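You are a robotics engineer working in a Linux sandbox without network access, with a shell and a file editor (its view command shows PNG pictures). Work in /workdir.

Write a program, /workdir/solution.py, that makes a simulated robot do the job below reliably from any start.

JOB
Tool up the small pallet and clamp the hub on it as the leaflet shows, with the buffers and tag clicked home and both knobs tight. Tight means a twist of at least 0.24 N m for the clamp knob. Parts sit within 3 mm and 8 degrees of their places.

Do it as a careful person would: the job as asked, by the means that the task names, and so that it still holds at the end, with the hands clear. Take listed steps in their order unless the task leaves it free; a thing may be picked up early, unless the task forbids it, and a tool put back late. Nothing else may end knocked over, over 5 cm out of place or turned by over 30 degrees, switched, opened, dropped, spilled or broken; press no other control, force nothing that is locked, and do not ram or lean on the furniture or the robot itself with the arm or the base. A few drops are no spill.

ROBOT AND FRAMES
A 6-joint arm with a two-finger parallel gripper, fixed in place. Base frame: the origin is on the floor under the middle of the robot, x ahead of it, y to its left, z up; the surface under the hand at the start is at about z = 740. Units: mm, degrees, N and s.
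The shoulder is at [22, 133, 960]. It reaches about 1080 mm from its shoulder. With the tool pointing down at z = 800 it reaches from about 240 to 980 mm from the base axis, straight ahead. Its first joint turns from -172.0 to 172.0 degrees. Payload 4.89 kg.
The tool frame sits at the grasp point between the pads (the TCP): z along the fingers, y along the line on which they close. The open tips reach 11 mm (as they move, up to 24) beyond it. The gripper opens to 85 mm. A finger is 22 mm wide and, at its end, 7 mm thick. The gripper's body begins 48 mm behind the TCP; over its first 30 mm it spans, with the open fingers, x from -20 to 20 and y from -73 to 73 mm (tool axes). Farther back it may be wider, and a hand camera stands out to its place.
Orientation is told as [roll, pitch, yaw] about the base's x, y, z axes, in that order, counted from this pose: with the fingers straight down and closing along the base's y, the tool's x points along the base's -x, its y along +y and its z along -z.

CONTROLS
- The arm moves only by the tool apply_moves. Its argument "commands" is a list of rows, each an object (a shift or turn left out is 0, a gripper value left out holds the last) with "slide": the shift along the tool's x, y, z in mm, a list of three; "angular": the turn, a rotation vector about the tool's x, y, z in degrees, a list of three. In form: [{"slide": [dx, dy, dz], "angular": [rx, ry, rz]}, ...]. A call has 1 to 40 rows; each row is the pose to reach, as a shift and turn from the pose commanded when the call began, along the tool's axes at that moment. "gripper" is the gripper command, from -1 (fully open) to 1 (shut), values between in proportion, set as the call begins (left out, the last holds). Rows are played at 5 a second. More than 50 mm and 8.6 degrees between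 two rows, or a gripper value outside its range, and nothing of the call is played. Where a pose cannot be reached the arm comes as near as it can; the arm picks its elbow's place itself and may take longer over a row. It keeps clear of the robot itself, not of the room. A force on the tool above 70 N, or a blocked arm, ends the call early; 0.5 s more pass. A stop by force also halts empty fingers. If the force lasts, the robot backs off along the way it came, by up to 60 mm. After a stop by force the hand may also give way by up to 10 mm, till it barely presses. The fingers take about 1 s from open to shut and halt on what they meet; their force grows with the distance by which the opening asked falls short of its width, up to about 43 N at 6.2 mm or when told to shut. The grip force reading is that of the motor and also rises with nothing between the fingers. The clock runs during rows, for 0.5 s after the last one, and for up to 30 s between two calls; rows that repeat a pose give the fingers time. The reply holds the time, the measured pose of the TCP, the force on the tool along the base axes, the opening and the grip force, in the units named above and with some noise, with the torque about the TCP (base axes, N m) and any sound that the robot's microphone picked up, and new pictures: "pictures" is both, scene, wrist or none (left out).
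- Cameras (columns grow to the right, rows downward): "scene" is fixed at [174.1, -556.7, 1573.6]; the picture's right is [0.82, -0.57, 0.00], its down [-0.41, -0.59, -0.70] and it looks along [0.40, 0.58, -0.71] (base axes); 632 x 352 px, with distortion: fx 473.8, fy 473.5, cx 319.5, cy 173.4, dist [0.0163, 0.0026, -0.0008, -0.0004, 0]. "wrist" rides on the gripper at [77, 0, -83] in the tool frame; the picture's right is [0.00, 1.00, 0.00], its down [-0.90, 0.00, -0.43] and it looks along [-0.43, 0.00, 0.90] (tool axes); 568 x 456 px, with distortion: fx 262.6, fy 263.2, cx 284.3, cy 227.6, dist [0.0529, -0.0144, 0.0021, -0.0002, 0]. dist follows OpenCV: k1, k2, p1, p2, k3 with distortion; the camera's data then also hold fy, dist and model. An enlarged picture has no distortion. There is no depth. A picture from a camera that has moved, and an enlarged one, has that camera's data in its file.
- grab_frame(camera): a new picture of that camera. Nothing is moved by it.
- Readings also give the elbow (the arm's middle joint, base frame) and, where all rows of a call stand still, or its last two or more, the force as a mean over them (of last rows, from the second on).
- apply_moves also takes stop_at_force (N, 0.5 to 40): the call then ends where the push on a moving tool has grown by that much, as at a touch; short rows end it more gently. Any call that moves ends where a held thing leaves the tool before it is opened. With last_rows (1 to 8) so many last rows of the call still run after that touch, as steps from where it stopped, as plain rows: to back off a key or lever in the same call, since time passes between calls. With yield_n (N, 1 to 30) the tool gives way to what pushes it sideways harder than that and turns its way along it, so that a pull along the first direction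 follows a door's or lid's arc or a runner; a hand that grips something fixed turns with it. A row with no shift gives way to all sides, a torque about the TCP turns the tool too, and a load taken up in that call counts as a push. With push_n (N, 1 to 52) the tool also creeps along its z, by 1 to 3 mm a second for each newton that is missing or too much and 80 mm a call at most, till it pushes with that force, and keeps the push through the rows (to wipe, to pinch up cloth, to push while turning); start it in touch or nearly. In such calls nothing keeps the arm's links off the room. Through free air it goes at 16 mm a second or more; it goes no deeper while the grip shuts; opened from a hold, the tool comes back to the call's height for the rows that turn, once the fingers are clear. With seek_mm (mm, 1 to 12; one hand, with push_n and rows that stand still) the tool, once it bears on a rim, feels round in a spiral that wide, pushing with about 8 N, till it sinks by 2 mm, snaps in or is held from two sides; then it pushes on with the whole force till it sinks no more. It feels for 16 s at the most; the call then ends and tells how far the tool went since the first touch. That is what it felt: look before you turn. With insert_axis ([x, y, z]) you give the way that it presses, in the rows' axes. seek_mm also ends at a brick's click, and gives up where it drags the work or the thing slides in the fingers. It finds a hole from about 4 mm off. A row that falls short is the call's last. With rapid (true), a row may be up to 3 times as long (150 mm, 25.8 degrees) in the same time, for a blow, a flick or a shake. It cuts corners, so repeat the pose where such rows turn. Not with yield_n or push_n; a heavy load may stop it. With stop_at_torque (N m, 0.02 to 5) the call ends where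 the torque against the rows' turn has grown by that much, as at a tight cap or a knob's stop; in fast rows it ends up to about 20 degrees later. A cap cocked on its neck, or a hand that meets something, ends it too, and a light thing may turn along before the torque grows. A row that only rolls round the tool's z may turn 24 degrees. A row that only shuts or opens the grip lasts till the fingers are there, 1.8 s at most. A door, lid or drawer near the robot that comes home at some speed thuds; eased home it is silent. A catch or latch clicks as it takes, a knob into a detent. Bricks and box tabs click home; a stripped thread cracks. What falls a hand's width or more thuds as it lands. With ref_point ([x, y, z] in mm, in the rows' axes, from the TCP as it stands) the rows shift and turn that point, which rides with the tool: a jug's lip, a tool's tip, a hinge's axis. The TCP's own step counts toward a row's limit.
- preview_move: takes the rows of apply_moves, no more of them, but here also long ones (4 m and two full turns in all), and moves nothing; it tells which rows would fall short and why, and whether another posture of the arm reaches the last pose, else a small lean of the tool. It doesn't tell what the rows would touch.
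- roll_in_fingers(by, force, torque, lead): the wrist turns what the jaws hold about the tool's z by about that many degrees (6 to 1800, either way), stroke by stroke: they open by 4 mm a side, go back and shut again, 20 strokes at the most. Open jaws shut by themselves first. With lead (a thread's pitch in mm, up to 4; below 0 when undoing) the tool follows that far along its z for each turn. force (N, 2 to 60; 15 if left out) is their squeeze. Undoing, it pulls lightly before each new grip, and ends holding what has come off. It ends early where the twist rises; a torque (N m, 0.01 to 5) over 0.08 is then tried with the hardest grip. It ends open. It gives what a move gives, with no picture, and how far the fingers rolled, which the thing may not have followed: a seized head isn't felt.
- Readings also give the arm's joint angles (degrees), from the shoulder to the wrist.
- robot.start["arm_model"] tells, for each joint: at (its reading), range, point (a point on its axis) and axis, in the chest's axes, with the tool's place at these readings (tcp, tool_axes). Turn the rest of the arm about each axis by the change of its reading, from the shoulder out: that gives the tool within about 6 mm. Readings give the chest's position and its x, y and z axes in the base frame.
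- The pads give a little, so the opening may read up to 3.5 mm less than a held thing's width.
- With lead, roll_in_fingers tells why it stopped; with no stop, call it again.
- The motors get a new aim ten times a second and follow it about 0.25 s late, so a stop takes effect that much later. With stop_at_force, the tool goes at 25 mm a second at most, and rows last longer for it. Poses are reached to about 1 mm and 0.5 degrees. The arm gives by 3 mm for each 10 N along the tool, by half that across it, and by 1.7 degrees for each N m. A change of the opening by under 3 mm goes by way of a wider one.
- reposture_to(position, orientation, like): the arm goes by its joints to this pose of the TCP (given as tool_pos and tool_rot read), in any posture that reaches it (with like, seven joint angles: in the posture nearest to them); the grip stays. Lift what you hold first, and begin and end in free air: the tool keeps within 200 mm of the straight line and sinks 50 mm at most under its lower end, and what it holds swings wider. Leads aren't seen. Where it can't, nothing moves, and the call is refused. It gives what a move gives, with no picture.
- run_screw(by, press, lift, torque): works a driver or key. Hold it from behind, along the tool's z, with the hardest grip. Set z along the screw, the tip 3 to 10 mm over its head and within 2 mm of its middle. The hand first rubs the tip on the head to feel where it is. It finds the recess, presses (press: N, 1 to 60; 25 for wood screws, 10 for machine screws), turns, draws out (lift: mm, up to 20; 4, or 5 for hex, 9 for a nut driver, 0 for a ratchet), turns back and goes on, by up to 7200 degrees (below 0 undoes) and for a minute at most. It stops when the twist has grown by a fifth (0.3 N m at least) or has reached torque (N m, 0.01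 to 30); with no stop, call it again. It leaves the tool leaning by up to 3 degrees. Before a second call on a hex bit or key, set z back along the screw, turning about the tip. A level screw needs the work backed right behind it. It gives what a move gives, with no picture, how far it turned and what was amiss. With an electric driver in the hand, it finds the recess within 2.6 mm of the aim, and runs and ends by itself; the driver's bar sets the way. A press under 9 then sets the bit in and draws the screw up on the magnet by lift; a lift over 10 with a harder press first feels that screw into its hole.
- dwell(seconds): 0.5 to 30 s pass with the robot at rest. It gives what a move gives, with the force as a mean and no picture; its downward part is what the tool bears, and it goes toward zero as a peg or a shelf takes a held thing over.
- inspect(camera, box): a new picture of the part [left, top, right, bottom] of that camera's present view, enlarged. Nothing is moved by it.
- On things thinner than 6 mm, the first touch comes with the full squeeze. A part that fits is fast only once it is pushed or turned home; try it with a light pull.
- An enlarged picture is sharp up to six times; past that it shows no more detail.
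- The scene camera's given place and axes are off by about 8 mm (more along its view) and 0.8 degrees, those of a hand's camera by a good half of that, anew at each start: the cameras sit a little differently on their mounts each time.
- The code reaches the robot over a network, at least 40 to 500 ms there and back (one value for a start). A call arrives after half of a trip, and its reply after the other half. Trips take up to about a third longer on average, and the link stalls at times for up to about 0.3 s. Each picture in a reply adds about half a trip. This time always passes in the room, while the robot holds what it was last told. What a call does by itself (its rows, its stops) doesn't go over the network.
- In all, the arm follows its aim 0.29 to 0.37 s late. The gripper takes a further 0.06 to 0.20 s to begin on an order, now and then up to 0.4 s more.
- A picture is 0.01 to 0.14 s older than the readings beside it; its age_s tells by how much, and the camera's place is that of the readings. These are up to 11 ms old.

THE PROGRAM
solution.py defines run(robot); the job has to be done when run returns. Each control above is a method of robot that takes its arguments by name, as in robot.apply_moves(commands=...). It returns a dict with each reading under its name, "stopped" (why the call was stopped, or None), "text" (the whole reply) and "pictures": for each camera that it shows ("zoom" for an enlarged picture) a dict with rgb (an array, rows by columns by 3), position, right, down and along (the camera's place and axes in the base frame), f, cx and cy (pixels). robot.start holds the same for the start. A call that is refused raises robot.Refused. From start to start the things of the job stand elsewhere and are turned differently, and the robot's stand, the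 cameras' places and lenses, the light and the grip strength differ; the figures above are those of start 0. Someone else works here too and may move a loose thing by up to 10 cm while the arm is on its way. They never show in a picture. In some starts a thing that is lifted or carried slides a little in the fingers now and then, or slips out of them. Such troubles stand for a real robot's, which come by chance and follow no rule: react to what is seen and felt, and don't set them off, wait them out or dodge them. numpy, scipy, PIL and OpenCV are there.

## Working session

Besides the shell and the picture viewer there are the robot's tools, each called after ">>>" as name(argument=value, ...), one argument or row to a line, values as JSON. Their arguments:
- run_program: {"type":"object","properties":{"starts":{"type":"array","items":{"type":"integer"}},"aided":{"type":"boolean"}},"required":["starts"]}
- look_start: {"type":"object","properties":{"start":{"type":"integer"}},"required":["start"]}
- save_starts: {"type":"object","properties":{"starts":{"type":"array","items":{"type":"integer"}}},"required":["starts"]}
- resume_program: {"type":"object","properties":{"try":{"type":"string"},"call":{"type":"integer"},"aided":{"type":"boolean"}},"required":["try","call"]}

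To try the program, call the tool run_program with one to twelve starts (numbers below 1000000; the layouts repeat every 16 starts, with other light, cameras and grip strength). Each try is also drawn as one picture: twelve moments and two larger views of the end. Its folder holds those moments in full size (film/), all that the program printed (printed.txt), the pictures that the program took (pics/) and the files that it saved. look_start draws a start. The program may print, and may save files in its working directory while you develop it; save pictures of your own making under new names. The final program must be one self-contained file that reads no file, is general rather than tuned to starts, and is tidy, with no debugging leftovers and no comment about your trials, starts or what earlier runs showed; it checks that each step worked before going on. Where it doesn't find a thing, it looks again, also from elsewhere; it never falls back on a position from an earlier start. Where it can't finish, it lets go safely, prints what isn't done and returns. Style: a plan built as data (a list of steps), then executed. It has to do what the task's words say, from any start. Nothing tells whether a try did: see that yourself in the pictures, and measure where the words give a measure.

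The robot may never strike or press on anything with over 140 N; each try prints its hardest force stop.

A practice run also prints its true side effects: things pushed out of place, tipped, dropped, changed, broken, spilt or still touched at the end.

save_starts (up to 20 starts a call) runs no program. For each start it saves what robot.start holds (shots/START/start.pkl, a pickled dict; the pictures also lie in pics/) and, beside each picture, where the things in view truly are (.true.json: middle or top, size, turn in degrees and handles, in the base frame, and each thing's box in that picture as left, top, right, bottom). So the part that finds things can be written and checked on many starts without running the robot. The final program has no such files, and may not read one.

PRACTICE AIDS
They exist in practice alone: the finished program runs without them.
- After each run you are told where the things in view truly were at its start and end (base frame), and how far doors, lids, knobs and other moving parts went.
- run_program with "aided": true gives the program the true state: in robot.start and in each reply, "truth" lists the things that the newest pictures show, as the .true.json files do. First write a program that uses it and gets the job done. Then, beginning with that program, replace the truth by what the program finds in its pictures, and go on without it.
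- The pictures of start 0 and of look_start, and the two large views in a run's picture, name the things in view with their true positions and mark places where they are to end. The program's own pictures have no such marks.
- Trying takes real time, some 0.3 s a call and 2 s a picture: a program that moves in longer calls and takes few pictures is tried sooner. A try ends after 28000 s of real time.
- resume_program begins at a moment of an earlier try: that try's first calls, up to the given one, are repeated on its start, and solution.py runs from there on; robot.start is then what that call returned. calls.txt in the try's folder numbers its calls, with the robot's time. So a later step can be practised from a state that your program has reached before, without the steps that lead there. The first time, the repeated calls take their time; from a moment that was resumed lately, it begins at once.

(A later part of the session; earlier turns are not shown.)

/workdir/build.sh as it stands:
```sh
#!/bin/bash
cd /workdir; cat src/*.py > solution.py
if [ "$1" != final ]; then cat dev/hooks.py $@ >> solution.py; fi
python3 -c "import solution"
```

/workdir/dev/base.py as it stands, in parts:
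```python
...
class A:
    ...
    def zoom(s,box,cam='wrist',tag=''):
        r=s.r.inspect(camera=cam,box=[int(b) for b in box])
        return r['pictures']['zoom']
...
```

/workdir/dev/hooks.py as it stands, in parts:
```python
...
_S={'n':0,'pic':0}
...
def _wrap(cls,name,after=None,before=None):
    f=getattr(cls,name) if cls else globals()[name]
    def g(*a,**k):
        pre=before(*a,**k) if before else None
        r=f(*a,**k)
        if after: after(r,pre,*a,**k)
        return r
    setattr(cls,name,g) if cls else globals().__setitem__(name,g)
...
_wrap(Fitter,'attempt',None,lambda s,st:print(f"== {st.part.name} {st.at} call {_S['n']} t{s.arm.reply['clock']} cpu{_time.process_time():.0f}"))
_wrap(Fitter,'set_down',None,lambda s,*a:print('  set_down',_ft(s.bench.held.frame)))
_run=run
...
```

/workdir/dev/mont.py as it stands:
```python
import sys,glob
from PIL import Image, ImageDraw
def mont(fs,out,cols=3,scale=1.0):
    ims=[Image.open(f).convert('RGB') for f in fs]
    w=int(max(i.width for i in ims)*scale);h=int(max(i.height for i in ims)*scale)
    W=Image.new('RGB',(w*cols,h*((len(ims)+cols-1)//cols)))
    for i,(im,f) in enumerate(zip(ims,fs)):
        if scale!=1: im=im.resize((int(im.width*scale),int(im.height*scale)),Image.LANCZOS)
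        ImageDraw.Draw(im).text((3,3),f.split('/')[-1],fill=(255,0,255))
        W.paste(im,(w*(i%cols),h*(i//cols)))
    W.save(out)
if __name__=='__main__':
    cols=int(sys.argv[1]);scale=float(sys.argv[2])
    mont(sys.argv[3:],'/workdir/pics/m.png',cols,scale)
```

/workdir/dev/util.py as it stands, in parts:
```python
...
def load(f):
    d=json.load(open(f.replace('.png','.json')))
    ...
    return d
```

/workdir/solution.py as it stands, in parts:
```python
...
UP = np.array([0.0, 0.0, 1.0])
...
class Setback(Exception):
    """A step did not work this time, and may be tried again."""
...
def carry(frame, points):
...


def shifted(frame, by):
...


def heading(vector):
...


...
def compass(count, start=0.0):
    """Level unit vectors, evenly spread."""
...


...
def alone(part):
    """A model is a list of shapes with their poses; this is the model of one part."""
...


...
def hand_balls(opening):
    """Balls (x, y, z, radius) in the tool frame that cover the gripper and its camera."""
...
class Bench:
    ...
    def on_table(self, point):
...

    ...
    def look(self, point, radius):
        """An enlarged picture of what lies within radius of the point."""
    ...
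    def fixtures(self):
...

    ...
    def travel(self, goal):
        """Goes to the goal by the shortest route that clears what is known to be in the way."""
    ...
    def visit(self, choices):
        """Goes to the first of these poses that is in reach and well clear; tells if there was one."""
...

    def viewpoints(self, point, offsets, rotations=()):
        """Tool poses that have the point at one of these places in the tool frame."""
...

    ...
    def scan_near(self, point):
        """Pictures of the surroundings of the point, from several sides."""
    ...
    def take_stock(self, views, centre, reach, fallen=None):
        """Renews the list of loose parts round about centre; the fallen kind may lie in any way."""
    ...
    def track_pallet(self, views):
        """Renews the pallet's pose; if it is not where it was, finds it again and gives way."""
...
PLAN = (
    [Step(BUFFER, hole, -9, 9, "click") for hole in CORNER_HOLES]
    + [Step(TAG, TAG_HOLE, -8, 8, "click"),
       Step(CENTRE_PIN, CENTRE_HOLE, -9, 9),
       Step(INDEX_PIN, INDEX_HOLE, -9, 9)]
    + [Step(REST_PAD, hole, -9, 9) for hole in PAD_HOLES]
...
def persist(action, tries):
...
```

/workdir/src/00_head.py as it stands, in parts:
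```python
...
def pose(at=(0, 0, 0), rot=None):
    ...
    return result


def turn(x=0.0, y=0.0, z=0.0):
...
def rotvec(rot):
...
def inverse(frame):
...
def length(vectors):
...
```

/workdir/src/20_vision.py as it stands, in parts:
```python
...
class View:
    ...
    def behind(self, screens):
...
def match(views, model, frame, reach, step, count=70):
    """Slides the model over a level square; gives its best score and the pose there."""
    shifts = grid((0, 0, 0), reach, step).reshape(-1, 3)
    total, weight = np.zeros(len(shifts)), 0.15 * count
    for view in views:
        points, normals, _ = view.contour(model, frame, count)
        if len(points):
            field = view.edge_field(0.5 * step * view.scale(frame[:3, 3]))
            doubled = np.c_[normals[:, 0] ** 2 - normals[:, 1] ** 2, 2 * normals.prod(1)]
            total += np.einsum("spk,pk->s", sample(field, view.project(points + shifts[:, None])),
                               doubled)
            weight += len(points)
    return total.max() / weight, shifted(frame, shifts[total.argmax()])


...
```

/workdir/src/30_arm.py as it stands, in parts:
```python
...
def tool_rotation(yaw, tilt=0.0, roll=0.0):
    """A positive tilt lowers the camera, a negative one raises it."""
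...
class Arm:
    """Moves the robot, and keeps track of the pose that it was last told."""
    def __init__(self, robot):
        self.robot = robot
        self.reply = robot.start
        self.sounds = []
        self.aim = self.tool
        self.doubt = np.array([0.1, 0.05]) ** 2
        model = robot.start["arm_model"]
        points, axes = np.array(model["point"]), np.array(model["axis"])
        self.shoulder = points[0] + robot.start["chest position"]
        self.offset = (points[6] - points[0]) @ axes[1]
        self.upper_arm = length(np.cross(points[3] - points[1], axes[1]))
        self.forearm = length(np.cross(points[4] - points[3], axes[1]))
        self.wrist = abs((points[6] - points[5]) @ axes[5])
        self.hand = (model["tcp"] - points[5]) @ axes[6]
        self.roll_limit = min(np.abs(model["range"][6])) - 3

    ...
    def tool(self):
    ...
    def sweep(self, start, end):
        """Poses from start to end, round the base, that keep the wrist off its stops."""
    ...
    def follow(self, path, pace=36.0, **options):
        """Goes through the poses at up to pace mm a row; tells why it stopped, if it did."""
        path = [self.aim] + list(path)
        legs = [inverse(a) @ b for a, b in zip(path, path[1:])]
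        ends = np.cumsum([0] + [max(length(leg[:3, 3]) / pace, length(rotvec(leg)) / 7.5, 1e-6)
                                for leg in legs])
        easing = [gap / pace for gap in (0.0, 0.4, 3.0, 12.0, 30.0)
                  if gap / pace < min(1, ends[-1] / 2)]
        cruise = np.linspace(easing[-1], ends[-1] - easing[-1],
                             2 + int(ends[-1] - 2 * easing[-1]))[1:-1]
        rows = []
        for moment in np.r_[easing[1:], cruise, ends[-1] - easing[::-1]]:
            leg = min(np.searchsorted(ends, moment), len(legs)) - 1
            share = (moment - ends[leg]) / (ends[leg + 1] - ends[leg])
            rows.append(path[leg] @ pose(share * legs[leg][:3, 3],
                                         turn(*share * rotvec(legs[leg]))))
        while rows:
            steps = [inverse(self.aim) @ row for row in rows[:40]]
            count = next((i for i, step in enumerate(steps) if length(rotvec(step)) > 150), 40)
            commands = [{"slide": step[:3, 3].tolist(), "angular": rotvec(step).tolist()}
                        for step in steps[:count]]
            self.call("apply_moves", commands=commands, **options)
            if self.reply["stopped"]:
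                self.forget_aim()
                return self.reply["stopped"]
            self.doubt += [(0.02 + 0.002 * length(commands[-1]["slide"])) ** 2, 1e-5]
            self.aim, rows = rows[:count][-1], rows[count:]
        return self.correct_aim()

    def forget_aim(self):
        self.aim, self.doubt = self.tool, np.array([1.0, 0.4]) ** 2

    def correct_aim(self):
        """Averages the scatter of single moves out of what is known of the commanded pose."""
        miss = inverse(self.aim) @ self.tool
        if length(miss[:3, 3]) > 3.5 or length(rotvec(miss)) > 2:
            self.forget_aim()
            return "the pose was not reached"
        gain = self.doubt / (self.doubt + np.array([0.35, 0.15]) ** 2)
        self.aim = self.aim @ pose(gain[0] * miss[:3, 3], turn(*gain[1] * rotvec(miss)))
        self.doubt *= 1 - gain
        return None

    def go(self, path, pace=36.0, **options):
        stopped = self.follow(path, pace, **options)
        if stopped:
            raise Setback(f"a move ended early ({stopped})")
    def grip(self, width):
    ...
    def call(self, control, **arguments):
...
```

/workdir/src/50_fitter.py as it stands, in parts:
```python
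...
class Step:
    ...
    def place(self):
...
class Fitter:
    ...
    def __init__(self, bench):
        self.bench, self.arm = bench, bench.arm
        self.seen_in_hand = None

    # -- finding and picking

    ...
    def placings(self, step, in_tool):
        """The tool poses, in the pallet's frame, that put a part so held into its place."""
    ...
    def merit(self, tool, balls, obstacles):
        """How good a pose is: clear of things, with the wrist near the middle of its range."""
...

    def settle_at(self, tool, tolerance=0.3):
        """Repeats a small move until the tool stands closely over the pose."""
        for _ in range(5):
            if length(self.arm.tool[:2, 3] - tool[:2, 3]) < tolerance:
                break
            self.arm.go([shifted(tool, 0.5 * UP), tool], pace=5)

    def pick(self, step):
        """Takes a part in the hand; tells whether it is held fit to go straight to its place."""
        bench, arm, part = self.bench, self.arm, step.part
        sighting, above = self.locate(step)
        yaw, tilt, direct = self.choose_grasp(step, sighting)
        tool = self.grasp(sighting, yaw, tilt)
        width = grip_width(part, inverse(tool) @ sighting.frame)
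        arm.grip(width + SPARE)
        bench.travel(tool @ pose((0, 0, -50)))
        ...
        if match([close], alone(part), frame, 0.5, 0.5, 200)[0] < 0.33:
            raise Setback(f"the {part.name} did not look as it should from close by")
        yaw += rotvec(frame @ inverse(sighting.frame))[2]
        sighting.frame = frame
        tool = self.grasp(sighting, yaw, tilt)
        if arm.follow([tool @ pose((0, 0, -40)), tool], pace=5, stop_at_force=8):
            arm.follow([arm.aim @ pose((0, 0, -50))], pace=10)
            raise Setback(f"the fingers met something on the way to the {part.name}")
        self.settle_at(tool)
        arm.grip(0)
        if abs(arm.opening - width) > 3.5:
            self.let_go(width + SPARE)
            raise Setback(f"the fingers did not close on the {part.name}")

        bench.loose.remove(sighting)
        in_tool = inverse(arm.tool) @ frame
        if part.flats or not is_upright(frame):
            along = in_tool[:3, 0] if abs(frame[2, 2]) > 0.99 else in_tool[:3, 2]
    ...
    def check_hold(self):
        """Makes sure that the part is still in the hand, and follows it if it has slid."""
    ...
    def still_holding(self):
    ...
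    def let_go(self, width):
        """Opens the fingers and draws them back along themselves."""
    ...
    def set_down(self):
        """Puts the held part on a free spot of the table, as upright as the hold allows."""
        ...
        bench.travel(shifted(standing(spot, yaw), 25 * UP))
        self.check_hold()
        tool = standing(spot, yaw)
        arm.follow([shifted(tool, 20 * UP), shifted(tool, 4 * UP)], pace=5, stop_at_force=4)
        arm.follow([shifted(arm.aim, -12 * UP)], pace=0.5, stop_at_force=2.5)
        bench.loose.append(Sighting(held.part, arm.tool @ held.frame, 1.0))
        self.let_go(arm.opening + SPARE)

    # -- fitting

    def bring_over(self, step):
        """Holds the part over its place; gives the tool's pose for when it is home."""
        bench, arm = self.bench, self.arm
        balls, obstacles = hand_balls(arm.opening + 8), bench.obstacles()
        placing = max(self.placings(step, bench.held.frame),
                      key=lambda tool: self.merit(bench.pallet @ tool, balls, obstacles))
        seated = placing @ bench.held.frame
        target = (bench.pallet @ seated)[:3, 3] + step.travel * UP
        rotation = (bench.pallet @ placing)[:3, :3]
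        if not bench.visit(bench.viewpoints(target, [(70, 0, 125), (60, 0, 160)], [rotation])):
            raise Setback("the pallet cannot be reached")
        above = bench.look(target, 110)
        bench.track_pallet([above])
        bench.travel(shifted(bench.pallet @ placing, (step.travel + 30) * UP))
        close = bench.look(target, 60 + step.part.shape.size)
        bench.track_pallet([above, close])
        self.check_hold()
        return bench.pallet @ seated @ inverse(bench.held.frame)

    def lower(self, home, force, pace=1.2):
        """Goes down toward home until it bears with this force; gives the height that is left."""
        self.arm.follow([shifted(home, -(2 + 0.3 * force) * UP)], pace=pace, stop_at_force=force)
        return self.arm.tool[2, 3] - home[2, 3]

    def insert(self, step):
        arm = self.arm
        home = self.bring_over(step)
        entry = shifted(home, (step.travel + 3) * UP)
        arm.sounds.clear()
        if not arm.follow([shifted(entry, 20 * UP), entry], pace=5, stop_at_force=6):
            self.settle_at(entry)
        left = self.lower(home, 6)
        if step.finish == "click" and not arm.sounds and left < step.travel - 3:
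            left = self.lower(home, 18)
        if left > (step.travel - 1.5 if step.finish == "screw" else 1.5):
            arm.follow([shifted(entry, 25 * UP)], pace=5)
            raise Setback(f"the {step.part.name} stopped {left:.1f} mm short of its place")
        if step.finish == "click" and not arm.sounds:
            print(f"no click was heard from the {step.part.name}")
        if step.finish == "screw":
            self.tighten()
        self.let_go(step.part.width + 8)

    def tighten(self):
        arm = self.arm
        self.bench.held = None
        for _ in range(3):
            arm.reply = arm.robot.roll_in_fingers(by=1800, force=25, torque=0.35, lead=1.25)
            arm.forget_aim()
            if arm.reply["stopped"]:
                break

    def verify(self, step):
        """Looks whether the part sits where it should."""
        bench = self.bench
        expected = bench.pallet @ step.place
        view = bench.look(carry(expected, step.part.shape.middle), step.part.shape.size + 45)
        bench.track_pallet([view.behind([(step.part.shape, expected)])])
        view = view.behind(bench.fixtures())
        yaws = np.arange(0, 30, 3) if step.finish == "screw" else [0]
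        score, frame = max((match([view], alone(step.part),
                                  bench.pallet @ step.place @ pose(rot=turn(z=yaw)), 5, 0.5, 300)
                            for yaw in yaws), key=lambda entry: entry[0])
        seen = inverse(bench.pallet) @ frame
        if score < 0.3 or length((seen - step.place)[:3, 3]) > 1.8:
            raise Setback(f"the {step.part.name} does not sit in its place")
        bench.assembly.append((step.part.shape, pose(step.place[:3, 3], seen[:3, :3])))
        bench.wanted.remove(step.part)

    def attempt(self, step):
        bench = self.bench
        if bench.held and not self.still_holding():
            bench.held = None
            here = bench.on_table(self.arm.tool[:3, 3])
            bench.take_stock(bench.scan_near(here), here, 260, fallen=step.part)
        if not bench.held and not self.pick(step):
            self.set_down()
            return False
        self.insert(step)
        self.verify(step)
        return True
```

View /workdir/pics/m.png

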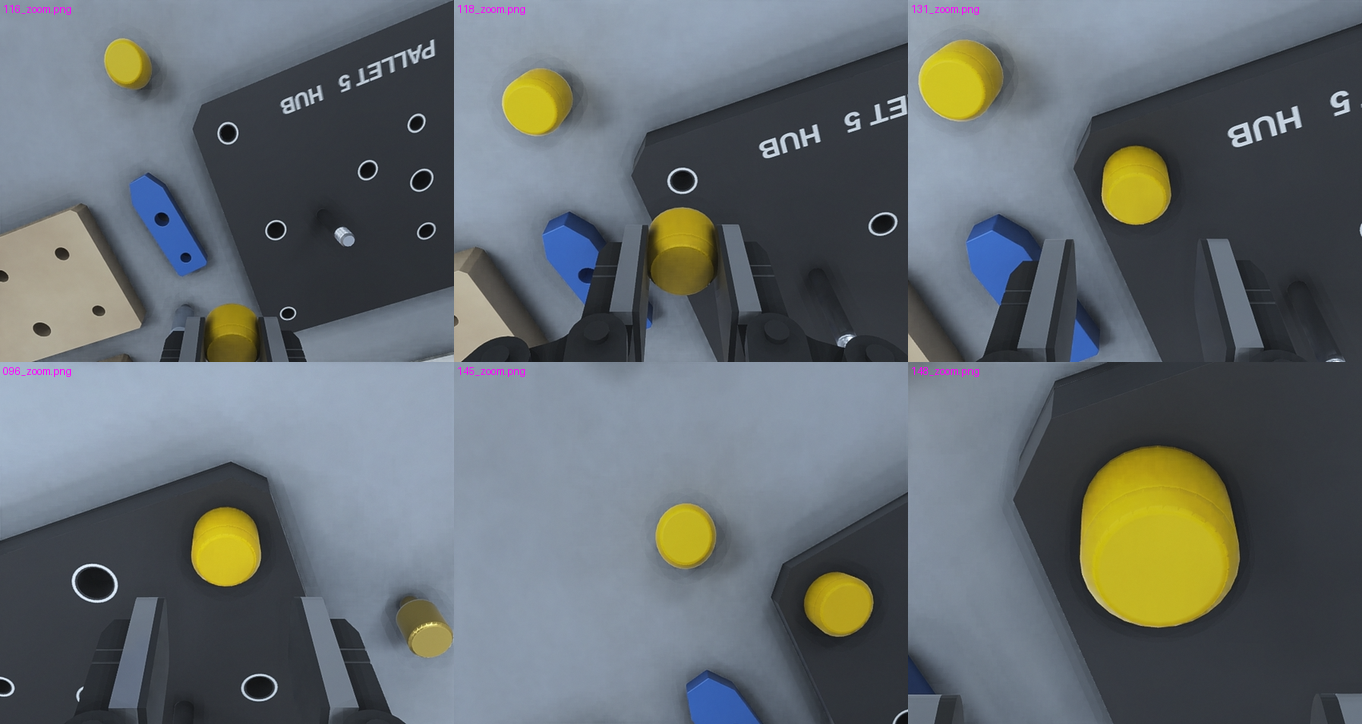

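```bash
cd /workdir && cat > dev/x_back.py <<'EOF'
def run(robot):
    arm=Arm(robot)
    arm.go(arm.sweep(arm.aim,pose((560,-100,900),tool_rotation(-20))))
    T0=arm.tool.copy()
    def mv(pts,tag,**k):
        R=T0[:3,:3]
        r=robot.apply_moves(commands=[{'slide':(R.T@np.array(p,float)).tolist()} for p in pts],**k)
        print(tag,(np.array(r['tool_pos'])-T0[:3,3]).round(1),r['tool_rot'],r['joint angles'])
    for n,d in (('up',(0,0,1)),('+x',(1,0,0)),('-x',(-1,0,0)),('+y',(0,1,0)),('-y',(0,-1,0)),('diag',(1,1,1))):
        d=np.array(d)
        for i in range(4): mv([d*s for s in (3,6,6,4,2,1,0.4,0)],n)
    for i in range(6): mv([(0,0,0)]*3,'still')
    for i in range(6): mv([(0.2,0,0)]*2,'x+0.2')
    for i in range(6): mv([(-0.2,0,0)]*2,'x-0.2')
    for i in range(6): mv([(0,0.2,0)]*2,'y+0.2')
    for i in range(6): mv([(0,-0.2,0)]*2,'y-0.2')
    for i in range(6): mv([(0,0,-k) for k in (1,2,3)],'down3',stop_at_force=6)
    print(' '*2600)
EOF
./build.sh dev/x_back.py
```

```text
(no output)
```

>>> run_program(
  starts=[0],
)

```text
start 0: the program ran to its end; ended at 101 s after 61 calls; force stops 0; side effects: none; picture: runs/010_start0/film.png
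truly, at the start (base frame, mm): small pallet middle [660.0, 50.0, 773.0], turned -90.0 degrees; rest pad middle [542.0, 338.0, 752.0], turned -16.0 degrees; rest pad middle [726.0, 433.0, 752.0], turned -16.0 degrees; rest pad middle [651.0, 212.0, 752.0], turned 65.0 degrees; centre pin middle [462.0, 347.0, 763.0], turned 121.0 degrees; index pin middle [620.0, 480.0, 758.0], turned 41.0 degrees; heel post middle [740.0, -329.0, 762.0], turned 27.0 degrees; strap clamp middle [477.0, 156.0, 746.0], turned -38.0 degrees; heel post middle [705.0, -133.0, 762.0], turned 60.0 degrees; strap clamp middle [635.0, -116.0, 746.0], turned 7.0 degrees; flanged hub middle [781.0, 346.0, 756.0], turned -86.0 degrees; corner buffer middle [542.0, -95.0, 753.0], turned 65.0 degrees; corner buffer middle [815.0, -317.0, 753.0], turned -98.0 degrees; corner buffer middle [507.0, -180.0, 753.0], turned -40.0 degrees; corner buffer middle [814.0, -248.0, 753.0], turned -20.0 degrees; data tag middle [464.0, -74.0, 750.0], turned -127.0 degrees
truly, at the end (base frame, mm): small pallet middle [660.0, 50.0, 773.0], turned -90.0 degrees; index pin middle [620.0, 480.0, 758.0], turned 41.0 degrees; heel post middle [740.0, -329.0, 762.0], turned 27.0 degrees; strap clamp middle [477.0, 156.0, 746.0], turned -38.0 degrees; heel post middle [705.0, -133.0, 762.0], turned 60.0 degrees; strap clamp middle [635.0, -116.0, 746.0], turned 7.0 degrees; corner buffer middle [542.0, -95.0, 753.0], turned 65.0 degrees; corner buffer middle [815.0, -317.0, 753.0], turned -98.0 degrees; corner buffer middle [507.0, -180.0, 753.0], turned -40.0 degrees; corner buffer middle [814.0, -248.0, 753.0], turned -20.0 degrees; data tag middle [464.0, -74.0, 750.0], turned -127.0 degrees; clamp knob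 middle [770.0, 493.0, 753.0], turned -148.0 degrees; clamp knob middle [777.0, -149.0, 753.0], turned -118.0 degrees; buffer board middle [650.0, -240.0, 749.0], turned -90.0 degrees; post board middle [755.0, -250.0, 749.0], turned -90.0 degrees; pallet leaflet middle [922.0, 31.0, 873.0], turned -92.0 degrees
```

```bash
cd /workdir && cut -c1-120 $(ls -d runs/* | tail -1)/printed.txt | sed 's/  */ /g'
```

```text
up [-1.6 0.2 -0.2] [0.0, 0.0, -20.0] [-26.6, 10.6, 0.0, 116.4, 127.0, 90.0, -6.6]
up [-0.7 -0.4 -0.1] [0.0, 0.0, -20.0] [-26.6, 10.7, 0.0, 116.3, 127.0, 90.0, -6.7]
up [-1.5 0.3 -0.3] [0.0, 0.0, -20.0] [-26.6, 10.6, 0.0, 116.4, 127.0, 90.0, -6.6]
up [-2. -0.4 0.2] [0.0, 0.0, -20.0] [-26.7, 10.5, 0.0, 116.4, 127.0, 90.0, -6.7]
+x [-1.1 0.3 0.5] [0.0, 0.0, -20.0] [-26.6, 10.6, 0.0, 116.3, 126.9, 90.0, -6.6]
+x [-0.2 0.9 -0.5] [0.0, 0.0, -20.0] [-26.5, 10.8, 0.0, 116.3, 127.1, 90.0, -6.5]
+x [-0.3 0.3 0.7] [0.0, 0.0, -20.0] [-26.5, 10.7, 0.0, 116.2, 126.8, 90.0, -6.6]
+x [0.2 0.6 0.8] [0.0, 0.0, -20.0] [-26.4, 10.7, 0.0, 116.1, 126.8, 90.0, -6.5]
-x [-1. 0.8 -0.2] [0.0, 0.0, -20.0] [-26.5, 10.7, 0.0, 116.4, 127.0, 90.0, -6.5]
-x [-0.6 0.7 0.7] [0.0, 0.0, -20.0] [-26.5, 10.6, 0.0, 116.3, 126.9, 90.0, -6.5]
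-x [-1. 0.2 0.7] [0.0, 0.0, -20.0] [-26.6, 10.6, 0.0, 116.3, 126.9, 90.0, -6.6]
-x [0.3 0.5 0.8] [0.0, 0.0, -20.0] [-26.5, 10.7, 0.0, 116.1, 126.8, 90.0, -6.5]
+y [-0.2 0. 0.2] [0.0, 0.0, -20.0] [-26.6, 10.7, 0.0, 116.2, 126.9, 90.0, -6.6]
+y [-0.3 0.3 0.3] [0.0, 0.0, -20.0] [-26.5, 10.7, 0.0, 116.2, 126.9, 90.0, -6.6]
+y [-0.1 0.5 0.3] [0.0, 0.0, -20.0] [-26.5, 10.7, 0.0, 116.2, 126.9, 90.0, -6.5]
+y [-0.6 -0.3 0.2] [0.0, 0.0, -20.0] [-26.6, 10.7, 0.0, 116.3, 126.9, 90.0, -6.6]
-y [-0.9 -0.5 0.4] [0.0, 0.0, -20.0] [-26.6, 10.7, 0.0, 116.3, 126.9, 90.0, -6.7]
-y [-0.4 0. -0.1] [0.0, 0.0, -20.0] [-26.5, 10.7, 0.0, 116.3, 127.0, 90.0, -6.6]
-y [-0.6 0. 0.2] [0.0, 0.0, -20.0] [-26.6, 10.7, 0.0, 116.3, 127.0, 90.0, -6.6]
-y [-0.6 -0.5 0.2] [0.0, 0.0, -20.0] [-26.6, 10.7, 0.0, 116.3, 127.0, 90.0, -6.7]
diag [-0.3 0. 0.6] [0.0, 0.0, -20.0] [-26.5, 10.7, 0.0, 116.2, 126.9, 90.0, -6.6]
diag [-0.6 0.2 0.7] [0.0, 0.0, -20.0] [-26.5, 10.7, 0.0, 116.3, 126.9, 90.0, -6.6]
diag [ 0.1 -0.1 0.7] [0.0, 0.0, -20.0] [-26.5, 10.7, 0.0, 116.1, 126.9, 90.0, -6.6]
diag [-0.8 0.8 0.3] [0.0, 0.0, -20.0] [-26.5, 10.6, 0.0, 116.3, 127.0, 90.0, -6.5]
still [-0.8 0.9 0.3] [0.0, 0.0, -20.0] [-26.5, 10.6, 0.0, 116.3, 126.9, 90.0, -6.5]
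still [-0.8 0.9 0.3] [0.0, 0.0, -20.0] [-26.5, 10.6, 0.0, 116.3, 126.9, 90.0, -6.5]
still [-0.8 0.9 0.3] [0.0, 0.0, -20.0] [-26.5, 10.6, 0.0, 116.3, 126.9, 90.0, -6.5]
still [-0.8 0.9 0.3] [0.0, 0.0, -20.0] [-26.5, 10.6, 0.0, 116.3, 126.9, 90.0, -6.5]
still [-0.8 0.9 0.3] [0.0, 0.0, -20.0] [-26.5, 10.6, 0.0, 116.3, 126.9, 90.0, -6.5]
still [-0.8 0.9 0.3] [0.0, 0.0, -20.0] [-26.5, 10.6, 0.0, 116.3, 126.9, 90.0, -6.5]
x+0.2 [-0.8 0.9 0.3] [0.0, 0.0, -20.0] [-26.5, 10.6, 0.0, 116.3, 126.9, 90.0, -6.5]
x+0.2 [-0.8 0.9 0.3] [0.0, 0.0, -20.0] [-26.5, 10.6, 0.0, 116.3, 126.9, 90.0, -6.5]
x+0.2 [-0.8 0.9 0.3] [0.0, 0.0, -20.0] [-26.5, 10.6, 0.0, 116.3, 126.9, 90.0, -6.5]
x+0.2 [ 0. 0.4 -0.9] [0.0, 0.0, -20.0] [-26.5, 10.9, 0.0, 116.2, 127.1, 90.0, -6.5]
x+0.2 [0.2 0.4 0.3] [0.0, 0.0, -20.0] [-26.5, 10.8, 0.0, 116.2, 126.9, 90.0, -6.5]
x+0.2 [0.2 0.4 0.2] [0.0, 0.0, -20.0] [-26.5, 10.8, 0.0, 116.2, 126.9, 90.0, -6.5]
x-0.2 [0.2 0.4 0.2] [0.0, 0.0, -20.0] [-26.5, 10.8, 0.0, 116.2, 126.9, 90.0, -6.5]
x-0.2 [0.2 0.4 0.2] [0.0, 0.0, -20.0] [-26.5, 10.8, 0.0, 116.2, 126.9, 90.0, -6.5]
x-0.2 [0.2 0.4 0.2] [0.0, 0.0, -20.0] [-26.5, 10.8, 0.0, 116.2, 126.9, 90.0, -6.5]
x-0.2 [-1.2 0. 0.2] [0.0, 0.0, -20.0] [-26.6, 10.6, 0.0, 116.4, 127.0, 90.0, -6.6]
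x-0.2 [-1.2 0.1 0.1] [0.0, 0.0, -20.0] [-26.6, 10.6, 0.0, 116.4, 127.0, 90.0, -6.6]
x-0.2 [-1.2 0.1 0.1] [0.0, 0.0, -20.0] [-26.6, 10.6, 0.0, 116.4, 127.0, 90.0, -6.6]
y+0.2 [-1.2 0. 0.1] [0.0, 0.0, -20.0] [-26.6, 10.6, 0.0, 116.4, 127.0, 90.0, -6.6]
y+0.2 [-1.2 0. 0.1] [0.0, 0.0, -20.0] [-26.6, 10.6, 0.0, 116.4, 127.0, 90.0, -6.6]
y+0.2 [-1.2 0. 0.1] [0.0, 0.0, -20.0] [-26.6, 10.6, 0.0, 116.4, 127.0, 90.0, -6.6]
y+0.2 [-0.7 1. 0.2] [0.0, 0.0, -20.0] [-26.5, 10.7, 0.0, 116.3, 126.9, 90.0, -6.5]
y+0.2 [-1.2 2.4 0.2] [0.0, 0.0, -20.0] [-26.3, 10.6, 0.0, 116.4, 127.0, 90.0, -6.4]
y+0.2 [-1.1 2.4 0.2] [0.0, 0.0, -20.0] [-26.3, 10.6, 0.0, 116.4, 127.0, 90.0, -6.4]
y-0.2 [-0.6 0.9 0.1] [0.0, 0.0, -20.0] [-26.5, 10.7, 0.0, 116.3, 126.9, 90.0, -6.5]
y-0.2 [-0.6 0.9 0.1] [0.0, 0.0, -20.0] [-26.5, 10.7, 0.0, 116.3, 126.9, 90.0, -6.5]
y-0.2 [-0.6 0.9 0.1] [0.0, 0.0, -20.0] [-26.5, 10.7, 0.0, 116.3, 126.9, 90.0, -6.5]
y-0.2 [-0.6 0.9 0.1] [0.0, 0.0, -20.0] [-26.5, 10.7, 0.0, 116.3, 126.9, 90.0, -6.5]
y-0.2 [-1.5 0.2 0.2] [0.0, 0.0, -20.0] [-26.6, 10.6, 0.0, 116.4, 127.0, 90.0, -6.6]
y-0.2 [-0.6 -0.4 0.1] [0.0, 0.0, -20.0] [-26.6, 10.7, 0.0, 116.2, 126.9, 90.0, -6.6]
down3 [-0.1 0.4 -2.6] [0.0, 0.0, -20.0] [-26.5, 11.0, 0.0, 116.3, 127.3, 90.0, -6.5]
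down3 [-0.8 1. -5.6] [0.0, 0.0, -20.0] [-26.5, 11.2, 0.0, 116.7, 127.9, 90.0, -6.5]
down3 [-1.2 0.4 -8.5] [0.0, 0.0, -20.0] [-26.6, 11.4, 0.0, 117.0, 128.4, 90.0, -6.6]
down3 [ -1.1 0.2 -11.8] [0.0, 0.0, -20.0] [-26.6, 11.7, 0.0, 117.1, 128.9, 90.0, -6.6]
down3 [ -1. 0.5 -15. ] [0.0, 0.0, -20.0] [-26.5, 12.0, 0.0, 117.3, 129.3, 90.0, -6.6]
down3 [ -1.1 0.5 -18.1] [0.0, 0.0, -20.0] [-26.5, 12.4, 0.0, 117.5, 129.9, 90.0, -6.6]
 
```

```bash
cd /workdir && sed -n '1,3p;94,98p' runs/009_start0/calls.txt | cut -c1-140; python3 - <<'EOF'
import re
p='/workdir/src/30_arm.py'; s=open(p).read()
s=s.replace("""        self.aim = self.tool
        self.doubt = np.array([0.1, 0.05]) ** 2
""","""        self.forget_aim()
""")
s=s.replace("(0.0, 0.4, 3.0, 12.0, 30.0)","(0.0, 2.5, 11.0, 28.0)")
s=s.replace("""        while rows:
            steps""","""        while rows:
            steps""")
s=s.replace("""            self.doubt += [(0.02 + 0.002 * length(commands[-1]["slide"])) ** 2, 1e-5]
            self.aim, rows = rows[:count][-1], rows[count:]
        return self.correct_aim()
""","""            spread = np.eye(6)
            spread[:3, 3:] = np.radians(np.cross((rows[:count][-1] - self.aim)[:3, 3], np.eye(3)))
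            self.doubt = spread @ self.doubt @ spread.T + np.diag(np.repeat([0.04, 0.01], 3) ** 2)
            self.aim, rows = rows[:count][-1], rows[count:]
        return self.correct_aim(turned=length(rotvec(legs[-1])) > 1)
""")
a=s.index("    def forget_aim"); b=s.index("    def go(")
s=s[:a]+'''    def forget_aim(self):
        self.aim, self.doubt = self.tool, np.diag(np.repeat([1.0, 0.4], 3) ** 2)

    def correct_aim(self, turned):
        """Filters the scatter of single moves out of what is known of the commanded pose."""
        miss = np.r_[(self.tool - self.aim)[:3, 3], rotvec(self.tool @ inverse(self.aim))]
        if length(miss[:3]) > 5 or length(miss[3:]) > 2:
            self.forget_aim()
            return "the pose was not reached"
        scatter = np.diag(np.repeat([0.4, 0.25 if turned else 2.0], 3) ** 2)
        gain = self.doubt @ np.linalg.inv(self.doubt + scatter)
        change = gain @ miss
        self.aim = pose(self.aim[:3, 3] + change[:3], turn(*change[3:]) @ self.aim[:3, :3])
        self.doubt = self.doubt - gain @ self.doubt
        return None

'''+s[b:]
open(p,'w').write(s)
import numpy as np
d=np.array([1.,2,3]); th=np.array([.3,-.2,.5])
print(np.cross(d,np.eye(3))@th, np.cross(th,d))
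EOF
```

```text
1 1.5 s apply_moves
2 6.2 s apply_moves
3 6.3 s inspect
94 175.9 s apply_moves
95 179.1 s apply_moves
96 179.1 s inspect
97 181.7 s apply_moves
98 181.8 s inspect
[-1.6 -0.4  0.8] [-1.6 -0.4  0.8]
```

```bash
cd /workdir && python3 - <<'EOF'
p='/workdir/src/30_arm.py'; s=open(p).read()
s=s.replace("turned=length(rotvec(legs[-1])) > 1","turned=length(rotvec(inverse(path[0]) @ path[-1])) > 1")
open(p,'w').write(s)
p='/workdir/src/20_vision.py'; s=open(p).read()
s=s.replace("np.zeros(len(shifts)), 0.15 * count","np.zeros(len(shifts)), min(0.15 * count, 30)")
open(p,'w').write(s)
p='/workdir/src/50_fitter.py'; s=open(p).read()
a=s.index("    def settle_at"); b=s.index("    def pick(")
s=s[:a]+s[b:]
s=s.replace("        self.settle_at(tool)\n","")
s=s.replace("""        self.seen_in_hand = None
""","""        self.seen_in_hand = None
        self.placed = False  # whether the present step's part may be in its place already
""",1)
a=s.index("    # -- fitting")
s=s[:a]+'''    # -- fitting

    def bring_over(self, step):
        """Holds the part over its place; gives the part's pose for when it is home."""
        bench, arm = self.bench, self.arm
        balls, obstacles = hand_balls(arm.opening + 8), bench.obstacles()
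        placing = max(self.placings(step, bench.held.frame),
                      key=lambda tool: self.merit(bench.pallet @ tool, balls, obstacles)
                      - 0.01 * length((tool @ bench.camera_in_tool)[:2, 3]))
        seated = placing @ bench.held.frame
        target = (bench.pallet @ seated)[:3, 3] + step.travel * UP
        rotation = (bench.pallet @ placing)[:3, :3]
        if not bench.visit(bench.viewpoints(target, [(70, 0, 125), (60, 0, 160)], [rotation])):
            raise Setback("the pallet cannot be reached")
        above = bench.look(target, 110)
        bench.track_pallet([above])
        bench.travel(shifted(bench.pallet @ placing, (step.travel + 30) * UP))
        close = bench.look(target, 60 + step.part.shape.size)
        bench.track_pallet([above, close])
        self.check_hold()
        return bench.pallet @ seated

    def lower(self, home, force, pace=1.2):
        """Goes down toward home until it bears with this force; gives the height that is left."""
        self.arm.follow([shifted(home, -(2 + 0.3 * force) * UP)], pace=pace, stop_at_force=force)
        return self.arm.tool[2, 3] - home[2, 3]

    def insert(self, step):
        """Lowers the held part into its place, trying round about where it meets a rim."""
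        bench, arm = self.bench, self.arm
        seated = self.bring_over(step)
        entry = (step.travel + 3) * UP
        home = seated @ inverse(bench.held.frame)
        arm.follow([shifted(home, entry + 20 * UP), shifted(home, entry + 4 * UP)],
                   pace=5, stop_at_force=6)
        home = pose(seated[:3, 3] - arm.tool[:3, :3] @ bench.held.frame[:3, 3], arm.aim[:3, :3])
        arm.sounds.clear()
        for aside in [0 * UP, *(1.1 * compass(4, heading(home[:3, 0])))]:
            arm.follow([shifted(home, entry + aside)], pace=5, stop_at_force=6)
            left = self.lower(shifted(home, aside), 6)
            if step.finish == "click" and not arm.sounds and left < step.travel - 3:
                left = self.lower(shifted(home, aside), 18)
            if left < (step.travel - 1.5 if step.finish == "screw" else 1.5):
                break
            arm.follow([shifted(arm.aim, entry - left * UP)], pace=5)
        else:
            arm.follow([shifted(arm.aim, 25 * UP)], pace=5)
            raise Setback(f"the {step.part.name} stopped {left:.1f} mm short of its place")
        if step.finish == "click" and not arm.sounds:
            print(f"no click was heard from the {step.part.name}")
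        if step.finish == "screw":
            self.tighten()
        self.let_go(step.part.width + 8)

    def tighten(self):
        arm = self.arm
        self.bench.held = None
        for _ in range(3):
            stopped = arm.call("roll_in_fingers", by=1800, force=25, torque=0.35, lead=1.25)
            arm.forget_aim()
            if stopped:
                break

    def examine(self, step):
        """The pose on the pallet in which the step's part is seen, or None if it is not in place."""
        bench, shape = self.bench, step.part.shape
        middle = carry(bench.pallet @ step.place, shape.middle)
        if not bench.visit(bench.viewpoints(middle, [(20, 0, 110), (40, 0, 160)],
                                            [self.arm.aim[:3, :3]])):
            raise Setback("the pallet cannot be reached")
        self.arm.grip(85)
        view = bench.look(middle, 80 + shape.size / 2)
        bench.track_pallet([view.behind([(shape, bench.pallet @ step.place)])])
        view = view.behind(bench.fixtures())
        yaws = np.arange(0, 30, 3) if step.finish == "screw" else [0]
        score, frame = max((match([view], alone(step.part),
                                  bench.pallet @ step.place @ pose(rot=turn(z=yaw)), 5, 0.5, 300)
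                            for yaw in yaws), key=lambda entry: entry[0])
        seen = inverse(bench.pallet) @ frame
        return seen if score > 0.3 and length((seen - step.place)[:3, 3]) < 1.8 else None

    def search_round(self, point, part):
        point = self.bench.on_table(point)
        self.bench.take_stock(self.bench.scan_near(point), point, 260, fallen=part)

    def attempt(self, step):
        """Takes the step on from wherever it stands; tells whether it is done."""
        bench = self.bench
        if bench.held and not self.still_holding():
            bench.held = None
            self.search_round(self.arm.tool[:3, 3], step.part)
        if not self.placed:
            if not bench.held and not self.pick(step):
                self.set_down()
                return False
            self.insert(step)
            self.placed = True
        seen = self.examine(step)
        self.placed = False
        if seen is None:
            self.search_round((bench.pallet @ step.place)[:3, 3], step.part)
            raise Setback(f"the {step.part.name} does not sit in its place")
        bench.assembly.append((step.part.shape, pose(step.place[:3, 3], seen[:3, :3])))
        bench.wanted.remove(step.part)
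        return True


'''
open(p,'w').write(s)
p='/workdir/dev/hooks.py'; s=open(p).read()
s=s.replace("_wrap(Fitter,'set_down'","""import io as _io, zlib as _z, base64 as _b64
def _names():
    N={}
    for k,v in list(globals().items()):
        if isinstance(v,Part): N[k]=v; N[k+'.shape']=v.shape
        elif isinstance(v,Shape): N[k]=v
    for i,st in enumerate(PLAN): N[f'PLAN{i}']=st
    return N
def _dump(f,st):
    ids={id(v):k for k,v in _names().items()}; ids[id(f.arm.robot)]='robot'
    class P(_pk.Pickler):
        def persistent_id(s,o):
            if isinstance(o,type) and globals().get(o.__name__) is o and o.__name__ in('Fitter','Bench','Arm','Sighting','View'): return 'cls:'+o.__name__
            if isinstance(o,np.ndarray) and o.ndim==3 and o.dtype==np.uint8: return 'img:%d,%d'%o.shape[:2]
            return ids.get(id(o))
    b=_io.BytesIO(); P(b).dump((f,PLAN.index(st),_S['n'])); open(f"state_{_S['n']}.bin",'wb').write(_z.compress(b.getvalue()))
def _load(text,robot):
    N=_names(); N['robot']=robot
    class U(_pk.Unpickler):
        def persistent_load(s,k):
            return globals()[k[4:]] if k[:4]=='cls:' else np.zeros((*map(int,k[4:].split(',')),3),np.uint8) if k[:4]=='img:' else N[k]
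    f,i,_S['n']=U(_io.BytesIO(_z.decompress(_b64.b64decode(text)))).load(); return f,i
_wrap(Fitter,'attempt',None,_dump)
_wrap(Fitter,'insert',None,_dump)
_wrap(Fitter,'set_down'""")
open(p,'w').write(s)
EOF
cat > resume.sh <<'EOF'
#!/bin/bash
# resume.sh TRY CALL [extra files]: builds a solution.py that goes on from a saved state
cd /workdir; t=$1; c=$2; shift; shift
python3 - <<PY > /tmp/state.py
import base64
print("_STATE='%s'"%base64.b64encode(open('runs/$t/state_$c.bin','rb').read()).decode())
print('''
def _go(f,i):
    for step in PLAN[i:]:
        if not persist(lambda: f.attempt(step), 8): print("NOT DONE",step.part.name); return
    print("ALL DONE")
def _run(robot): _go(*_load(_STATE,robot))
''')
PY
./build.sh /tmp/state.py $@
EOF
chmod +x resume.sh
cat > log.sh <<'EOF'
#!/bin/bash
# log.sh [run]: overview without per-call lines
r=${1:-$(ls /workdir/runs | tail -1)}; grep -v '^      #' /workdir/runs/$r*/printed.txt | sed 's/  */ /g' | cut -c1-${W:-200}
EOF
chmod +x log.sh; ./build.sh
```

```text
(no output)
```

>>> run_program(
  starts=[0],
)

```text
start 0: the program ran to its end; ended at 853 s after 531 calls; force stops 0; side effects: none; picture: runs/011_start0/film.png
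truly, at the start (base frame, mm): small pallet middle [660.0, 50.0, 773.0], turned -90.0 degrees; rest pad middle [542.0, 338.0, 752.0], turned -16.0 degrees; rest pad middle [726.0, 433.0, 752.0], turned -16.0 degrees; rest pad middle [651.0, 212.0, 752.0], turned 65.0 degrees; centre pin middle [462.0, 347.0, 763.0], turned 121.0 degrees; index pin middle [620.0, 480.0, 758.0], turned 41.0 degrees; heel post middle [740.0, -329.0, 762.0], turned 27.0 degrees; strap clamp middle [477.0, 156.0, 746.0], turned -38.0 degrees; heel post middle [705.0, -133.0, 762.0], turned 60.0 degrees; strap clamp middle [635.0, -116.0, 746.0], turned 7.0 degrees; flanged hub middle [781.0, 346.0, 756.0], turned -86.0 degrees; corner buffer middle [542.0, -95.0, 753.0], turned 65.0 degrees; corner buffer middle [815.0, -317.0, 753.0], turned -98.0 degrees; corner buffer middle [507.0, -180.0, 753.0], turned -40.0 degrees; corner buffer middle [814.0, -248.0, 753.0], turned -20.0 degrees; data tag middle [464.0, -74.0, 750.0], turned -127.0 degrees
truly, at the end (base frame, mm): small pallet middle [659.0, 49.0, 773.0], turned -90.0 degrees; rest pad middle [695.0, 49.0, 759.0], turned -46.0 degrees; rest pad middle [640.0, 80.0, 759.0], turned 43.0 degrees; rest pad middle [641.0, 18.0, 759.0], turned -25.0 degrees; centre pin middle [659.0, 49.0, 769.0], turned 51.0 degrees; index pin middle [624.0, 49.0, 764.0], turned 1.0 degrees; heel post middle [658.0, 145.0, 768.0], turned 177.0 degrees; strap clamp middle [477.0, 156.0, 746.0], turned -38.0 degrees; heel post middle [659.0, -47.0, 768.0], turned 0.0 degrees; strap clamp middle [635.0, -116.0, 746.0], turned 7.0 degrees; flanged hub middle [781.0, 346.0, 756.0], turned -86.0 degrees; corner buffer middle [591.0, -57.0, 760.0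], turned -5.0 degrees; corner buffer middle [591.0, 155.0, 760.0], turned 32.0 degrees; corner buffer middle [727.0, -57.0, 760.0], turned -50.0 degrees; corner buffer middle [727.0, 155.0, 760.0], turned 21.0 degrees; data tag middle [593.0, 105.0, 759.0], turned -97.0 degrees
                                                                                                                                                                                                                                                                                                                                                                                                                                                                                                                                                                                                                                                                                                                                                                                                                                                                                                                                                                                                                                                                                                                                                                                                                                                                                                                                                                                                                                                                                                                                                                                                                                                                                                                                                                                                                                                                                                                                                                                                                                                                                                                                                                                                        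                                                                                                                                                                                                                                                                                                                                                        calls 531 pics 220 cpu 120 real 679
```

```bash
cd /workdir && ./log.sh | grep -v 'track_pallet\|match pick\| pallet \[\|grasp\|inhand' | head -120
```

```text
 find_pallet 0.87 [660.5 50.6 743.3] lean0.0 yaw-90.0
 leaflet 0.77 [827.9 35.7 740. ] lean0.0 yaw-2.2
 calib [-2.54 -2.62 0.77 -0.09 0.08 0.08 0.22] [659.3 49.3 741.4] lean0.1 yaw-90.0 0.202
 leaflet 0.79 [826.6 33.8 740. ] lean0.0 yaw-2.3
 stock strap clamp 0.89 [ 634. -117. 747.]; flanged hub 0.89 [780. 345. 757.]; data tag 0.88 [463. -76. 752.]; strap clamp 0.87 [477. 156. 747.]; clamp knob 0.83 [ 776. -150. 754.]; corner buffer 0.81
== corner buffer (-106, -68) call 52 t79.7 cpu23
 stock corner buffer 0.70 [ 813. -248. 755.]
 lower left -0.84 xy [0.24 0.3 ] ['snap']
 match examine 0.72 [ 0. -0.5 0. ]
== corner buffer (106, -68) call 76 t137.1 cpu24
 stock corner buffer 0.70 [540. -96. 755.]
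 lower left -1.05 xy [0.31 0.52] ['snap']
 match examine 0.72 [-0.5 0.5 0. ]
== corner buffer (106, 68) call 99 t173.9 cpu25
 stock corner buffer 0.70 [ 505. -180. 755.]
 lower left 7.9 xy [0.89 0.05] []
 lower left -0.5 xy [ 0.4 -0.29] ['snap']
 match examine 0.72 [-0.5 0.5 0. ]
== corner buffer (-106, 68) call 125 t212.0 cpu26
 stock corner buffer 0.70 [ 813. -248. 755.]
 lower left -0.56 xy [0.19 0.54] ['snap']
 match examine 0.74 [-0.5 0. 0. ]
== data tag (-56, -66) call 148 t247.3 cpu27
 stock centre pin 0.62 [461. -74. 764.]
 stock strap clamp 0.90 [476. 155. 747.]; data tag 0.90 [463. -75. 752.]
Setback: the data tag was not where it had been seen.
== data tag (-56, -66) call 161 t263.2 cpu30
 stock centre pin 0.62 [461. -74. 764.]
 stock data tag 0.88 [463. -76. 752.]
Setback: the data tag was not where it had been seen.
== data tag (-56, -66) call 174 t281.0 cpu34
 stock heel post 0.61 [462. -75. 763.]
 stock data tag 0.88 [463. -76. 752.]; heel post 0.25 [636. 36. 779.]
Setback: the data tag was not where it had been seen.
== data tag (-56, -66) call 187 t299.2 cpu37
 stock heel post 0.60 [462. -75. 763.]
 stock data tag 0.90 [463. -75. 752.]; heel post 0.26 [635. 36. 779.]
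Setback: the data tag was not where it had been seen.
== data tag (-56, -66) call 200 t317.1 cpu40
 stock centre pin 0.62 [462. -74. 764.]
 stock data tag 0.88 [463. -76. 752.]; heel post 0.27 [636. 36. 779.]
Setback: the data tag was not where it had been seen.
== data tag (-56, -66) call 213 t334.8 cpu44
 stock data tag 0.65 [463. -75. 752.]
 lower left 0.9 xy [-0.03 0.16] ['snap']
 match examine 0.85 [0. 0. 0.]
== centre pin (0, 0) call 236 t371.3 cpu45
 stock flanged hub 0.90 [780. 345. 757.]; strap clamp 0.89 [ 633. -117. 747.]; strap clamp 0.88 [476. 155. 747.]; clamp knob 0.84 [ 776. -150. 754.]; clamp knob 0.82 [769. 492. 754.]; rest pad 0.79 [5
Setback: no centre pin was in sight.
== centre pin (0, 0) call 276 t417.8 cpu71
 stock centre pin 0.54 [462. 347. 764.] LEAN180
 set_down [-10.48 -0. -7.41] ax[22.5 0. ] yaw-180.0
== centre pin (0, 0) call 292 t475.8 cpu73
 stock centre pin 0.44 [ 478. -111. 764.]
 lower left -1.19 xy [0.39 0.23] []
 match examine 0.5 [ 0. -0.5 0. ]
== index pin (0, -35) call 315 t511.0 cpu75
 stock index pin 0.54 [618. 479. 759.]
 lower left -0.53 xy [0.59 0.19] []
 match examine 0.55 [0. 0. 0.]
== rest pad (0, 36) call 338 t548.2 cpu77
 stock rest pad 0.61 [541. 338. 754.]
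 lower left -1.72 xy [0.06 0.2 ] []
 match examine 0.65 [-0.5 -0.5 0. ]
== rest pad (-31.18, -18) call 361 t584.8 cpu78
 stock rest pad 0.62 [725. 432. 754.]
 lower left -1.89 xy [0.36 0.26] []
 match examine 0.61 [ 0. -0.5 0. ]
== rest pad (31.18, -18) call 384 t621.4 cpu79
 stock rest pad 0.64 [650. 211. 754.]
 lower left -1.81 xy [0.65 0.25] []
 match examine 0.6 [ 0. -0.5 0. ]
== heel post (-96, 0) call 407 t658.8 cpu80
 stock heel post 0.40 [ 739. -330. 763.]; heel post 0.26 [ 720. -289. 749.] LEAN90
 lower left -1.24 xy [0.57 0.43] []
 match examine 0.63 [-0.5 -1. 0. ]
== heel post (96, 0) call 431 t698.5 cpu82
 stock heel post 0.25 [ 795. -234. 749.] LEAN90
 stock strap clamp 0.84 [ 634. -117. 747.]; clamp knob 0.82 [ 776. -150. 754.]; heel post 0.53 [ 704. -134. 763.]
Setback: the heel post was not where it had been seen.
== heel post (96, 0) call 444 t715.9 cpu95
 stock heel post 0.50 [ 704. -134. 763.]
 lower left -0.51 xy [-0.13 0.4 ] []
 match examine 0.62 [-0.5 0. 0. ]
== flanged hub (0, 0) call 467 t763.0 cpu97
 stock flanged hub 0.47 [784. 346. 757.] LEAN180
Setback: the flanged hub did not look as it should from close by.
== flanged hub (0, 0) call 473 t773.5 cpu99
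 stock 
 stock clamp knob 0.80 [769. 492. 754.]; flanged hub 0.37 [783. 338. 757.] LEAN180
Setback: the flanged hub was not where it had been seen.
== flanged hub (0, 0) call 486 t788.1 cpu104
 stock flanged hub 0.50 [784. 346. 757.] LEAN180
Setback: the flanged hub did not look as it should from close by.
== flanged hub (0, 0) call 492 t801.8 cpu106
 stock 
 stock clamp knob 0.81 [769. 492. 754.]; flanged hub 0.37 [782. 337. 757.] LEAN180
Setback: the flanged hub was not where it had been seen.
== flanged hub (0, 0) call 505 t816.3 cpu111
 stock 
 stock clamp knob 0.81 [769. 492. 754.]; flanged hub 0.34 [784. 336. 757.] LEAN180
Setback: the flanged hub was not where it had been seen.
== flanged hub (0, 0) call 518 t834.7 cpu116
 stock 
 stock clamp knob 0.81 [769. 492. 754.]; flanged hub 0.38 [783. 345. 757.]
Setback: the flanged hub was not where it had been seen.
NOT DONE flanged hub



 calls 531 pics 220 cpu 120 real 679
```

```bash
cd /workdir && cat > dev/pics.py <<'EOF'
import sys,glob,re,subprocess
# pics.py run cols scale call [call...]: montage of the pictures taken at those calls (a-b for ranges)
r=glob.glob(f'/workdir/runs/{sys.argv[1]}*')[0]
fs=sorted(glob.glob(r+'/pics/*zoom.png'),key=lambda f:int(f.split('/')[-1].split('_')[0]))
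m={int(a):int(b) for a,b in re.findall(r'#(\d+) pic(\d+)',open(r+'/printed.txt').read())}
sel=[]
for a in sys.argv[4:]:
    lo,hi=(list(map(int,a.split('-')))*2)[:2] if '-' in a else (int(a),int(a))
    sel+=[(c,fs[m[c]-1]) for c in sorted(m) if lo<=c<=hi and m[c]<=len(fs)]
print(len(fs),[(c,f.split('/')[-1][:-9]) for c,f in sel])
subprocess.run(['python3','/workdir/dev/mont.py',sys.argv[2],sys.argv[3]]+[f for c,f in sel])
EOF
python3 dev/pics.py 011 3 0.8 148-152 467-473 276-280 431-435; du -sh runs/011_start0; df -h /workdir | tail -1; cat dev/util.py | head -30
```

```text
220 [(148, '174'), (151, '177'), (467, '512'), (470, '516'), (473, '519'), (276, '311'), (279, '315'), (431, '475'), (434, '478')]
69M	runs/011_start0
/dev/vda        252G  1.6G   80G   2% /
import json,glob,numpy as np,cv2
from PIL import Image
def load(f):
    d=json.load(open(f.replace('.png','.json')))
    for k in ('position','right','down','along'): d[k]=np.array(d[k],float)
    d['rgb']=np.array(Image.open(f).convert('RGB')); d['file']=f
    return d
```

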